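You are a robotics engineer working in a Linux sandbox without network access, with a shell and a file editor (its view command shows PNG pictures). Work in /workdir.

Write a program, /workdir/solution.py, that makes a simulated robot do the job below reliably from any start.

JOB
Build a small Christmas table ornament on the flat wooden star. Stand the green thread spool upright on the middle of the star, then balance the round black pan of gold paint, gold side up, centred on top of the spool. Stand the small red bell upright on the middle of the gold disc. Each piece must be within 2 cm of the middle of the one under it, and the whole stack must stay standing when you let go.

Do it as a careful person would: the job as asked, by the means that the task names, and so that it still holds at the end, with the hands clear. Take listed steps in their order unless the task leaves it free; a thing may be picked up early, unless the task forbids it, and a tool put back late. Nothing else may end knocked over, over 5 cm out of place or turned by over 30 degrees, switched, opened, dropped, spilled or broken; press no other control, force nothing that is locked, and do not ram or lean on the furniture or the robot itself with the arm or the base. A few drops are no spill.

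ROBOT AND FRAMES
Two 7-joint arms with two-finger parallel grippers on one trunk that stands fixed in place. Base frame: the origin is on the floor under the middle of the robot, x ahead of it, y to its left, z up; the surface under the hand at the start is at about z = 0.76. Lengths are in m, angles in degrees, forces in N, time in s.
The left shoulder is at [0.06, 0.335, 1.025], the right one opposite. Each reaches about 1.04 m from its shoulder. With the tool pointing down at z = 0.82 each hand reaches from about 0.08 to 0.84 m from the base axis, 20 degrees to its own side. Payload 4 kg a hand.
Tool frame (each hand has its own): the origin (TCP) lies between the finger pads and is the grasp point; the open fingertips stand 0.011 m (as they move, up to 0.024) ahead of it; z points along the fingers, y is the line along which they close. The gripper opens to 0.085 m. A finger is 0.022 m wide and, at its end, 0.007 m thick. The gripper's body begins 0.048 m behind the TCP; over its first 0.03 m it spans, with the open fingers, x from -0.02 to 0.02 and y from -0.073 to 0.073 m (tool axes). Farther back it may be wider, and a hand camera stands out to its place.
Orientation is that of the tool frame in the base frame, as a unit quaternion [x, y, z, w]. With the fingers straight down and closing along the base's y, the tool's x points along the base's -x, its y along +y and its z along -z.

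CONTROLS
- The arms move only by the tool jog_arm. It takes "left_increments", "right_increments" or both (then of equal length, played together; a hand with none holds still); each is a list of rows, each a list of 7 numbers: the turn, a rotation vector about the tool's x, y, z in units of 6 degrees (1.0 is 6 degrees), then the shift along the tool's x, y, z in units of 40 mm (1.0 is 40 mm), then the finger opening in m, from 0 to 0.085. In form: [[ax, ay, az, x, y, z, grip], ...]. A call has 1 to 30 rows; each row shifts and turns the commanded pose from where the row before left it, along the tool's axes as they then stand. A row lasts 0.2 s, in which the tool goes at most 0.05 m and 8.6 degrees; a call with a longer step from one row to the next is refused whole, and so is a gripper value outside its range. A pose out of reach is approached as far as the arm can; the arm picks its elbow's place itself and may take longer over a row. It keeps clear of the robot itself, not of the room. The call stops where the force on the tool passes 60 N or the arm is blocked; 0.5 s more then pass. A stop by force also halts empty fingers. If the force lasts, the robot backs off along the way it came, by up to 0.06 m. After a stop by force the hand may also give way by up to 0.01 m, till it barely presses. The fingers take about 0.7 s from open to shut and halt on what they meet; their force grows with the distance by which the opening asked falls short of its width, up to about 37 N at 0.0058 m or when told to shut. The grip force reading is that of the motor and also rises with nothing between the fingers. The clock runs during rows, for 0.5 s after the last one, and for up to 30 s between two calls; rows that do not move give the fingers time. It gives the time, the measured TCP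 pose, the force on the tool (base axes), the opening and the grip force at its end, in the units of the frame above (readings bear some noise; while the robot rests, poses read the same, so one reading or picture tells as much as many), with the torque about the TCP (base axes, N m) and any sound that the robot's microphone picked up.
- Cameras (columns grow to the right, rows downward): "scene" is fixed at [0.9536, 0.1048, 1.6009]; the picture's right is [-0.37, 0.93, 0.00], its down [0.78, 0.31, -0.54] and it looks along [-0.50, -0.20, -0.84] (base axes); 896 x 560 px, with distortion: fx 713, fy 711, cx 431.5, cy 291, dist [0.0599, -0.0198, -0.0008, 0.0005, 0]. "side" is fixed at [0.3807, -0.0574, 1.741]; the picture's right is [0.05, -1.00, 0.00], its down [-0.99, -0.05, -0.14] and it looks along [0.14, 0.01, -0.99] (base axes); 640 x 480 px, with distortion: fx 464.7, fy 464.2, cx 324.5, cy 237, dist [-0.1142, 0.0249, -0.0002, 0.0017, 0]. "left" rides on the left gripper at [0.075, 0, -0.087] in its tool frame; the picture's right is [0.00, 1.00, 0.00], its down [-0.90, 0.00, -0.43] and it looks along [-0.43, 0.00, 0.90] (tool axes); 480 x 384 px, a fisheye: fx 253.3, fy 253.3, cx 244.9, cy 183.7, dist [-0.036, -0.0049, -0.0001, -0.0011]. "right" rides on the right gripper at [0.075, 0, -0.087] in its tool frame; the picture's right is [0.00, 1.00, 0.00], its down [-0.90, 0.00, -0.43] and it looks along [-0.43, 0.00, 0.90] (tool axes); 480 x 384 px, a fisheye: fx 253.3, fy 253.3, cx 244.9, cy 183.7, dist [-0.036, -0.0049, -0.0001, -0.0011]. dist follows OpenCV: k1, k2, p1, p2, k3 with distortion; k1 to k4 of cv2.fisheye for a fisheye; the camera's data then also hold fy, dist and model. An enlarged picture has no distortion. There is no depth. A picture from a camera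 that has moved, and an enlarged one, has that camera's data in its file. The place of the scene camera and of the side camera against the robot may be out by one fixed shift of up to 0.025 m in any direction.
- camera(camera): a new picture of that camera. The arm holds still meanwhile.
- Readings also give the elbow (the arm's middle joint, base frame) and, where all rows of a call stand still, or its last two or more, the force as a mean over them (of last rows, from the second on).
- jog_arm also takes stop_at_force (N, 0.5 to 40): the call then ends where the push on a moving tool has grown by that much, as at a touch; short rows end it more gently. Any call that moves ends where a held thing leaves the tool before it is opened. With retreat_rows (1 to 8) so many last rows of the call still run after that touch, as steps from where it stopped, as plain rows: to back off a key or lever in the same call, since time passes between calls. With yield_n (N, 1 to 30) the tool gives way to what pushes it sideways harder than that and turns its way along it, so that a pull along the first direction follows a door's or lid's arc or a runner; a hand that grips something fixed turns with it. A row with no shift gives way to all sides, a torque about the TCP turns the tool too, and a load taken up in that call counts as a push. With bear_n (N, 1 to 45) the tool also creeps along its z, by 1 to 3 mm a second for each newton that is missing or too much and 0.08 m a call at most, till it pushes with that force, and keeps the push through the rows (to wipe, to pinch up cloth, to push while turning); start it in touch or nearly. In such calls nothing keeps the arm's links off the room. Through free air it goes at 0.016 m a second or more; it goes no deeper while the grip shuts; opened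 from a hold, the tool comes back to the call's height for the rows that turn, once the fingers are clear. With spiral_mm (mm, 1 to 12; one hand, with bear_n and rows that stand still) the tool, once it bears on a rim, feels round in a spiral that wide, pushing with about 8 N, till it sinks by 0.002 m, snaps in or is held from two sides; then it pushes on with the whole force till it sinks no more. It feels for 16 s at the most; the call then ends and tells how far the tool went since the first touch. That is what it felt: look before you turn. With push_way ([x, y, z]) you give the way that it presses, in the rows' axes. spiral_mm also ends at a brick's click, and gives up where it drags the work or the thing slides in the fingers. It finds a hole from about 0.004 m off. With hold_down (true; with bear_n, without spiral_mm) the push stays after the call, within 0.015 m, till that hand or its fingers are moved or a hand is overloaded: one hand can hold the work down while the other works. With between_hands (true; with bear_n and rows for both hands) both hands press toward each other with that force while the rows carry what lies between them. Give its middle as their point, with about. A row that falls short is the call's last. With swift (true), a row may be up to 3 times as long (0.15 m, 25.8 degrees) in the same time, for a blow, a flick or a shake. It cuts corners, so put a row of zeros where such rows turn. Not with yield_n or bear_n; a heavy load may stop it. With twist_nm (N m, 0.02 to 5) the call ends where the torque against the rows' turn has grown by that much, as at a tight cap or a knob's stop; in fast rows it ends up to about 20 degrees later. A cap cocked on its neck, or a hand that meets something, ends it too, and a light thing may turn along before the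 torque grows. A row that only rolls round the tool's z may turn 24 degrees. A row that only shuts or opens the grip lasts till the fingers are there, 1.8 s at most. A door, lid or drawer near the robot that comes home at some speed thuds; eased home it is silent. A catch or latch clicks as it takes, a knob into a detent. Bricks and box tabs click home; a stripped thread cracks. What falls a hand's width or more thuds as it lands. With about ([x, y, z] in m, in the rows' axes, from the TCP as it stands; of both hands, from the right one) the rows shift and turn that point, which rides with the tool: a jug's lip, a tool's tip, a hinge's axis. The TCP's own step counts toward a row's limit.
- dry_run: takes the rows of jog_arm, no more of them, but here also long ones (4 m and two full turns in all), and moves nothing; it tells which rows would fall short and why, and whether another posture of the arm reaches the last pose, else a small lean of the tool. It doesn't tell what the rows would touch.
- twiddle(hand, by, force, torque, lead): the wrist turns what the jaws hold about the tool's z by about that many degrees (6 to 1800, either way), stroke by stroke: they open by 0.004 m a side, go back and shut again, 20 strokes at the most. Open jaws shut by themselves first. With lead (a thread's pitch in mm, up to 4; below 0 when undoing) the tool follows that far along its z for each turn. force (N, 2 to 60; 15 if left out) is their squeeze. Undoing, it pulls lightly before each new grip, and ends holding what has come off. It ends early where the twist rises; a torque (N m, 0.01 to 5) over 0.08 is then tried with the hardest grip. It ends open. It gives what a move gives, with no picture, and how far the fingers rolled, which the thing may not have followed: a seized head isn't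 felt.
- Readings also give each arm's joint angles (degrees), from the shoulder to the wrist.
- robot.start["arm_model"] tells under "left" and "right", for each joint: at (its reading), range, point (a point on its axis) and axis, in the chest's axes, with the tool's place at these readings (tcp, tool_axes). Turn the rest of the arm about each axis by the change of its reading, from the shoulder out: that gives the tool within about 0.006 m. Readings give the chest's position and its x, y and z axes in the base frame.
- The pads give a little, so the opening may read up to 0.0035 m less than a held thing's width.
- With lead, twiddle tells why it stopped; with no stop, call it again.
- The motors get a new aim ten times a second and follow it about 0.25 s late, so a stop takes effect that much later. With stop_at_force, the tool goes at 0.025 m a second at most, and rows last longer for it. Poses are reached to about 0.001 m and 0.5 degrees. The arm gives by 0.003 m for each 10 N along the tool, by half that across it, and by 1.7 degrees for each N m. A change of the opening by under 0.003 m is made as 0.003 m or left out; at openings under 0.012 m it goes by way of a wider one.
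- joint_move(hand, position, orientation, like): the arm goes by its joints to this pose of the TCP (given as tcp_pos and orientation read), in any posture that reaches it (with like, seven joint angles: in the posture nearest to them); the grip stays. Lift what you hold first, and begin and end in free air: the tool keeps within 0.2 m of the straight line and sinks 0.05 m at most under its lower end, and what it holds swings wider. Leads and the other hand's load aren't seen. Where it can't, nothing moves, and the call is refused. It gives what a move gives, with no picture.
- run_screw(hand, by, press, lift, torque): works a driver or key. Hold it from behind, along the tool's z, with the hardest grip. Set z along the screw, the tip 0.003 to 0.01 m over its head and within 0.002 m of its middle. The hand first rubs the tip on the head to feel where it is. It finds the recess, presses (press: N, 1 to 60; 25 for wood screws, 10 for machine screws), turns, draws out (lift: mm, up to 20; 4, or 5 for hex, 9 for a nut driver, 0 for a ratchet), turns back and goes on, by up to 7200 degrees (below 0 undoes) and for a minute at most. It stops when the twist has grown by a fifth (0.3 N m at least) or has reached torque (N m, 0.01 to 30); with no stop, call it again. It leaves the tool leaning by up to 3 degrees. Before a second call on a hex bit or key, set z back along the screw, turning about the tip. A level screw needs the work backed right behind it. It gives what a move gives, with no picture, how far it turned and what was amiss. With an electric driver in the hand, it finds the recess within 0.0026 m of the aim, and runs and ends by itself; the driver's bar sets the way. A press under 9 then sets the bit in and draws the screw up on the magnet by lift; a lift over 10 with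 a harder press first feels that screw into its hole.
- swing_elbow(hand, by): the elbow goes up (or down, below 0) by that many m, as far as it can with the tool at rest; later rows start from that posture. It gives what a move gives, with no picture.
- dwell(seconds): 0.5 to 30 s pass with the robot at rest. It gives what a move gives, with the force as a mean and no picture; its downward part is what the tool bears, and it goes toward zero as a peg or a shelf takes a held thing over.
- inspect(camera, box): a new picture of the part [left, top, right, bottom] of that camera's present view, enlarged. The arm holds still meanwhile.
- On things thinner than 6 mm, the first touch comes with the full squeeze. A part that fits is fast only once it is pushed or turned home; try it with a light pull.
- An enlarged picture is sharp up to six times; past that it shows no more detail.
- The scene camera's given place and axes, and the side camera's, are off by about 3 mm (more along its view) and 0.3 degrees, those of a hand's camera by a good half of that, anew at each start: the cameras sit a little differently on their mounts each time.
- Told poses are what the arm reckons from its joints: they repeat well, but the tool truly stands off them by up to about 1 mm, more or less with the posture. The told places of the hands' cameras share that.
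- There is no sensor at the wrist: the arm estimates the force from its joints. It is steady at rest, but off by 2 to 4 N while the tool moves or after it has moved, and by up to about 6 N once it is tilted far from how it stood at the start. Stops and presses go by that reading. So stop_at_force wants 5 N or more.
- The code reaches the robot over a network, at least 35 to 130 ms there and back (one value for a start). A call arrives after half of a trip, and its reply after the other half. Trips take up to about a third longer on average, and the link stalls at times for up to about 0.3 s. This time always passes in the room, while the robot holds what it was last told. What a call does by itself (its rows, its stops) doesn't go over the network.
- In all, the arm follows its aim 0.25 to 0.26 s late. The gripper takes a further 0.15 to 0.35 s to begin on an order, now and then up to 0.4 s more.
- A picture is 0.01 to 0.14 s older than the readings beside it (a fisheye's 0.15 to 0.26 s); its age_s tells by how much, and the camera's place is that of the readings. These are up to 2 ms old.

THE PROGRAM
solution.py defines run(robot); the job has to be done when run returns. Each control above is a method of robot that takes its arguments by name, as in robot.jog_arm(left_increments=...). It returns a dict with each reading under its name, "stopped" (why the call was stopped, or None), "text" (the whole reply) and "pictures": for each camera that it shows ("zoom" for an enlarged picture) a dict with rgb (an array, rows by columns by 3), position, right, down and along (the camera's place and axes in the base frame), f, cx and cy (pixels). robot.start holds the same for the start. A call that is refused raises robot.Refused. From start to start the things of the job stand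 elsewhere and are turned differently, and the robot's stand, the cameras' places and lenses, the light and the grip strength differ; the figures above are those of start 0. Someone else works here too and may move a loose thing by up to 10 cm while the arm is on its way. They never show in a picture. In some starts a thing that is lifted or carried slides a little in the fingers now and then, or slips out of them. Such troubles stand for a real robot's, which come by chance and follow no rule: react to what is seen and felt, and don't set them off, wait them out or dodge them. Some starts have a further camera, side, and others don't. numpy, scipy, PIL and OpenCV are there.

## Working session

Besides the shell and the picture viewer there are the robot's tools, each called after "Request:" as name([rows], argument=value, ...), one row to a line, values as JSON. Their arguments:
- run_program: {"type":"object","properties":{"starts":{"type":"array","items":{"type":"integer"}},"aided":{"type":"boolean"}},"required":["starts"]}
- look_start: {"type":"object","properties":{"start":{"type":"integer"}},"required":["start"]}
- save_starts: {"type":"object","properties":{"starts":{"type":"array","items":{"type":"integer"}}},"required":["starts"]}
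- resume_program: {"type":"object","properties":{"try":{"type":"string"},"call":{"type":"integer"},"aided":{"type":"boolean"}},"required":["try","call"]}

Start 0 reads:
clock: 0.0
left_tcp_pos: [0.4321, 0.1574, 1.0562]
left_orientation: [0.0, 1.0, 0.0, 0.0]
left_force: [0.0, 0.0, 0.0]
left_wrist_torque: [0.0, 0.0, 0.0]
left_grip_width: 0.0853
left_finger_force: 0.1
left_joint angles: [2.9, 16.5, -29.3, 87.4, 8.2, 78.2, 147.1]
left_elbow: [0.1771, 0.3302, 1.4291]
right_tcp_pos: [0.4312, -0.1595, 1.0802]
right_orientation: [0.0, 1.0, 0.001, 0.0]
right_force: [0.0, 0.0, 0.0]
right_wrist_torque: [0.0, 0.0, 0.0]
right_grip_width: 0.0853
right_finger_force: 0.0
right_joint angles: [-7.3, 18.3, -44.3, 83.7, 12.7, 83.1, 142.9]
right_elbow: [0.186, -0.3529, 1.426]
chest position: [0.0, 0.0001, 1.0249]
chest axes: [[1.0, -0.0002, 0.0], [0.0002, 1.0, 0.0], [0.0, 0.0, 1.0]]
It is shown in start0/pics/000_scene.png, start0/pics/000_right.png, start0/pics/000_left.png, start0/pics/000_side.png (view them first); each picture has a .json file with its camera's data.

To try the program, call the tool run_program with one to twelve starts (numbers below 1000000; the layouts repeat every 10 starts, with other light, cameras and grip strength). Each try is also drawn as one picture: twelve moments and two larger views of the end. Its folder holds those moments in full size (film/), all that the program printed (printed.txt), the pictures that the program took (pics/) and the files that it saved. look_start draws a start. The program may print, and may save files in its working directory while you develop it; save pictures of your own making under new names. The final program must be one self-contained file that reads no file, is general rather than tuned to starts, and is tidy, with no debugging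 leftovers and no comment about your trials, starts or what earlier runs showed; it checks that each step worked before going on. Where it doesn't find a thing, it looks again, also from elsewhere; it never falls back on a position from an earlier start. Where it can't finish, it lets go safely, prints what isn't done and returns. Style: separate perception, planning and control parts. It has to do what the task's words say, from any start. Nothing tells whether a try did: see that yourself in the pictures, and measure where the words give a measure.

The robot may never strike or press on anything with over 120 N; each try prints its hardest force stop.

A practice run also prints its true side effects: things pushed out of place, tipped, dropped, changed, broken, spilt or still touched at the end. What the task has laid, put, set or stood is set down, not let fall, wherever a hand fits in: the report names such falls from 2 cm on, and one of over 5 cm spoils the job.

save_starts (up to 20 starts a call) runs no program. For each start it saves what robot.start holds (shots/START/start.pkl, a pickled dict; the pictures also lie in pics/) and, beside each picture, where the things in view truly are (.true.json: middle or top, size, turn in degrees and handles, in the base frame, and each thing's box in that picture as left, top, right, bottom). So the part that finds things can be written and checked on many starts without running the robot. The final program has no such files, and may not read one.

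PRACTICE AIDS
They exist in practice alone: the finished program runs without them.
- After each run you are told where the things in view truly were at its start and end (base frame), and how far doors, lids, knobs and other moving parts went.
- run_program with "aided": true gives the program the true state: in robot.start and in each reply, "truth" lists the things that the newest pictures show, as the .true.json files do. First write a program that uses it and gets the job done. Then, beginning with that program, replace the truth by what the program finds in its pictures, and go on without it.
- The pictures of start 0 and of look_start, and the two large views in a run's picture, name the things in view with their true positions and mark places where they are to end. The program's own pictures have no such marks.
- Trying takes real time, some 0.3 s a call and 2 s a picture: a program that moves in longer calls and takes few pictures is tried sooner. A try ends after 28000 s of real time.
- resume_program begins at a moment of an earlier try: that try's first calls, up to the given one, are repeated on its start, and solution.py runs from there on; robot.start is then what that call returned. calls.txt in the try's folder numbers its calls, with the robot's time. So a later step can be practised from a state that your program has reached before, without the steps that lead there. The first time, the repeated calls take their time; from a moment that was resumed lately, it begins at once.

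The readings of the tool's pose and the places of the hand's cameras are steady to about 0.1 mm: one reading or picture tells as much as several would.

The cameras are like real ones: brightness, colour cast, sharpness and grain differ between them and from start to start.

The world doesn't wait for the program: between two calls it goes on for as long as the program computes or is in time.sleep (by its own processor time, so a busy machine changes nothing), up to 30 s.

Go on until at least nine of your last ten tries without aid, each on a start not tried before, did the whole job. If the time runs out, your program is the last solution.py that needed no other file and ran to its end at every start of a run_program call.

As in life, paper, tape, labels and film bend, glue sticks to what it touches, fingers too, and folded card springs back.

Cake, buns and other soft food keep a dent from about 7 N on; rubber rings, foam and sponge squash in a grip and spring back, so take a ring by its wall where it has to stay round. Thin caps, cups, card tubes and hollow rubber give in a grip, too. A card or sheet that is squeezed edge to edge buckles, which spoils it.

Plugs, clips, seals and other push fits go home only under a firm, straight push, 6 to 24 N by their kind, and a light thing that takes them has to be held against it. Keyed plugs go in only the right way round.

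```bash
cd /workdir; ls -laR . | head -60; cat start0/pics/*.json
```

```text
.:
total 16
drwxr-xr-x  4 agent agent 4096 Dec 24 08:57 .
drwxr-xr-x 22 root  root  4096 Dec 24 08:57 ..
drwxr-xr-x  2 agent agent 4096 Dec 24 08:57 pics
drwxr-xr-x  3 agent agent 4096 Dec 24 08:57 start0

./pics:
total 8
drwxr-xr-x 2 agent agent 4096 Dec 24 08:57 .
drwxr-xr-x 4 agent agent 4096 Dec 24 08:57 ..

./start0:
total 12
drwxr-xr-x 3 agent agent 4096 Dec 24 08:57 .
drwxr-xr-x 4 agent agent 4096 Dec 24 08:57 ..
drwxr-xr-x 2 agent agent 4096 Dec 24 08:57 pics

./start0/pics:
total 1464
drwxr-xr-x 2 agent agent   4096 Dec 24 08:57 .
drwxr-xr-x 3 agent agent   4096 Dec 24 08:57 ..
-rw-r--r-- 1 agent agent    272 Jan  1  1970 000_left.json
-rw-r--r-- 1 agent agent 269155 Jan  1  1970 000_left.png
-rw-r--r-- 1 agent agent    274 Jan  1  1970 000_right.json
-rw-r--r-- 1 agent agent 234156 Jan  1  1970 000_right.png
-rw-r--r-- 1 agent agent    275 Jan  1  1970 000_scene.json
-rw-r--r-- 1 agent agent 584867 Jan  1  1970 000_scene.png
-rw-r--r-- 1 agent agent    276 Jan  1  1970 000_side.json
-rw-r--r-- 1 agent agent 377409 Jan  1  1970 000_side.png
{"position": [0.3569, 0.1582, 1.1436], "right": [0.0013, 1.0, -0.0005], "down": [0.9036, -0.0009, 0.4282], "along": [0.4282, -0.001, -0.9036], "f": 253.3, "cx": 244.9, "cy": 183.7, "fy": 253.3, "dist": [-0.036, -0.0049, -0.0001, -0.0011], "model": "fisheye", "age_s": 0.2}{"position": [0.3551, -0.1592, 1.1669], "right": [0.0005, 1.0, 0.0005], "down": [0.9034, -0.0007, 0.4288], "along": [0.4288, 0.0002, -0.9034], "f": 253.3, "cx": 244.9, "cy": 183.7, "fy": 253.3, "dist": [-0.036, -0.0049, -0.0001, -0.0011], "model": "fisheye", "age_s": 0.223}{"position": [0.9536, 0.1048, 1.6009], "right": [-0.3725, 0.928, 0.0], "down": [0.7814, 0.3136, -0.5395], "along":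 [-0.5007, -0.2009, -0.842], "f": 713.0, "cx": 431.5, "cy": 291.0, "fy": 711.0, "dist": [0.0599, -0.0198, -0.0008, 0.0005, 0], "model": "radial", "age_s": 0.112}{"position": [0.3807, -0.0574, 1.741], "right": [0.0491, -0.9988, 0.0], "down": [-0.989, -0.0487, -0.1399], "along": [0.1397, 0.0069, -0.9902], "f": 464.7, "cx": 324.5, "cy": 237.0, "fy": 464.2, "dist": [-0.1142, 0.0249, -0.0002, 0.0017, 0], "model": "radial", "age_s": 0.104}
```

View /workdir/start0/pics/000_scene.png

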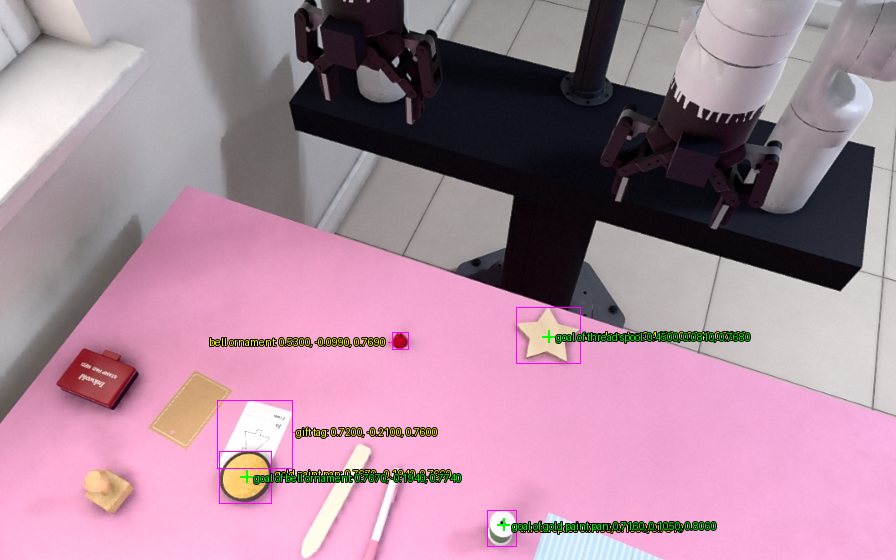

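View /workdir/start0/pics/000_right.png

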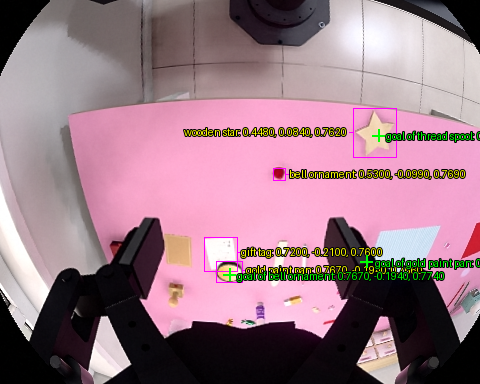

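View /workdir/start0/pics/000_left.png

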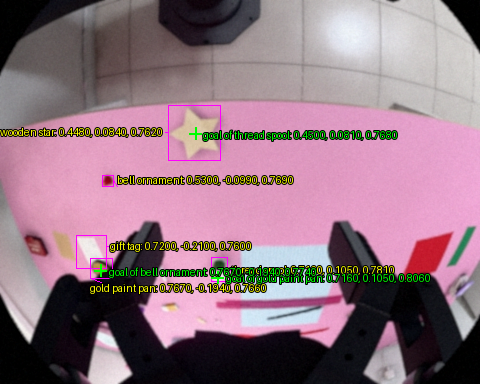

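View /workdir/start0/pics/000_side.png

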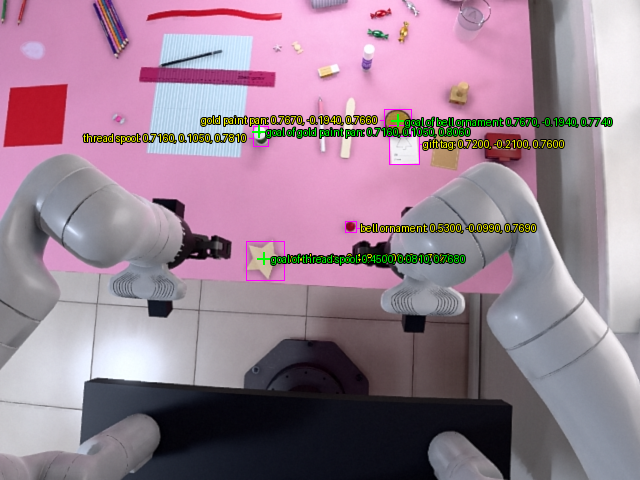

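Request:
save_starts(starts=[0,1,2,3,4,5,6,7,8,9,10,11,12,13,14,15,16,17,18,19])

```text
shots/0: start.pkl, pics/000_scene.true.json, pics/000_right.true.json, pics/000_left.true.json, pics/000_side.true.json
shots/1: start.pkl, pics/000_scene.true.json, pics/000_right.true.json, pics/000_left.true.json, pics/000_side.true.json
shots/2: start.pkl, pics/000_scene.true.json, pics/000_right.true.json, pics/000_left.true.json, pics/000_side.true.json
shots/3: start.pkl, pics/000_scene.true.json, pics/000_right.true.json, pics/000_left.true.json, pics/000_side.true.json
shots/4: start.pkl, pics/000_scene.true.json, pics/000_right.true.json, pics/000_left.true.json, pics/000_side.true.json
shots/5: start.pkl, pics/000_scene.true.json, pics/000_right.true.json, pics/000_left.true.json, pics/000_side.true.json
shots/6: start.pkl, pics/000_scene.true.json, pics/000_right.true.json, pics/000_left.true.json, pics/000_side.true.json
shots/7: start.pkl, pics/000_scene.true.json, pics/000_right.true.json, pics/000_left.true.json, pics/000_side.true.json
shots/8: start.pkl, pics/000_scene.true.json, pics/000_right.true.json, pics/000_left.true.json, pics/000_side.true.json
shots/9: start.pkl, pics/000_scene.true.json, pics/000_right.true.json, pics/000_left.true.json, pics/000_side.true.json
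shots/10: start.pkl, pics/000_scene.true.json, pics/000_right.true.json, pics/000_left.true.json, pics/000_side.true.json
shots/11: start.pkl, pics/000_scene.true.json, pics/000_right.true.json, pics/000_left.true.json, pics/000_side.true.json
shots/12: start.pkl, pics/000_scene.true.json, pics/000_right.true.json, pics/000_left.true.json, pics/000_side.true.json
shots/13: start.pkl, pics/000_scene.true.json, pics/000_right.true.json, pics/000_left.true.json, pics/000_side.true.json
shots/14: start.pkl, pics/000_scene.true.json, pics/000_right.true.json, pics/000_left.true.json, pics/000_side.true.json
shots/15: start.pkl, pics/000_scene.true.json, pics/000_right.true.json, pics/000_left.true.json, pics/000_side.true.json
shots/16: start.pkl, pics/000_scene.true.json, pics/000_right.true.json, pics/000_left.true.json, pics/000_side.true.json
shots/17: start.pkl, pics/000_scene.true.json, pics/000_right.true.json, pics/000_left.true.json, pics/000_side.true.json
shots/18: start.pkl, pics/000_scene.true.json, pics/000_right.true.json, pics/000_left.true.json, pics/000_side.true.json
shots/19: start.pkl, pics/000_scene.true.json, pics/000_right.true.json, pics/000_left.true.json, pics/000_side.true.json
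```

```bash
cd /workdir; ls -R shots | head -40; cat shots/0/pics/*scene.true.json; nproc; free -g; python3 -c "import cv2,scipy,numpy,sys;print(cv2.__version__,scipy.__version__,numpy.__version__,sys.version)"; pip list 2>/dev/null
```

```text
shots:
0
1
10
11
12
13
14
15
16
17
18
19
2
3
4
5
6
7
8
9

shots/0:
pics
start.pkl

shots/0/pics:
000_left.json
000_left.png
000_left.true.json
000_right.json
000_right.png
000_right.true.json
000_scene.json
000_scene.png
000_scene.true.json
000_side.json
000_side.png
000_side.true.json

{"time_s": 0.0, "things": [{"name": "thread spool", "centre": [0.716, 0.105, 0.781], "size": [0.028, 0.028, 0.043], "yaw": -147.0, "tilt": 0, "foot_top_z": [0.76, 0.803], "box": [487, 510, 516, 546]}, {"name": "wooden star", "centre": [0.448, 0.084, 0.762], "size": [0.086, 0.081, 0.005], "yaw": 33.0, "tilt": 0, "foot_top_z": [0.76, 0.765], "box": [516, 307, 580, 363]}, {"name": "gold paint pan", "centre": [0.767, -0.194, 0.766], "size": [0.058, 0.058, 0.011], "yaw": 148.0, "tilt": 0, "foot_top_z": [0.76, 0.772], "box": [219, 451, 271, 503]}, {"name": "bell ornament", "centre": [0.53, -0.099, 0.769], "size": [0.022, 0.022, 0.018], "yaw": 8.0, "tilt": 0, "foot_top_z": [0.76, 0.778], "box": [392, 332, 408, 349]}, {"name": "gift tag", "centre": [0.72, -0.21, 0.76], "corners": [[0.767, -0.236, 0.76], [0.762, -0.176, 0.76], [0.673, -0.184, 0.76], [0.678, -0.244, 0.76]], "top_z": 0.76, "own_corners": [[0.673, -0.184, 0.76], [0.678, -0.244, 0.76], [0.767, -0.236, 0.76], [0.762, -0.176, 0.76]], "lies_open": 1.0, "box": [217, 400, 292, 468]}]}2
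               total        used        free      shared  buff/cache   available
Mem:               3           0           3           0           0           3
Swap:              0           0           0
4.12.0 1.16.1 2.3.5 3.13.15 (main, Aug  5 2026, 12:25:43) [GCC 15.3.0]
```

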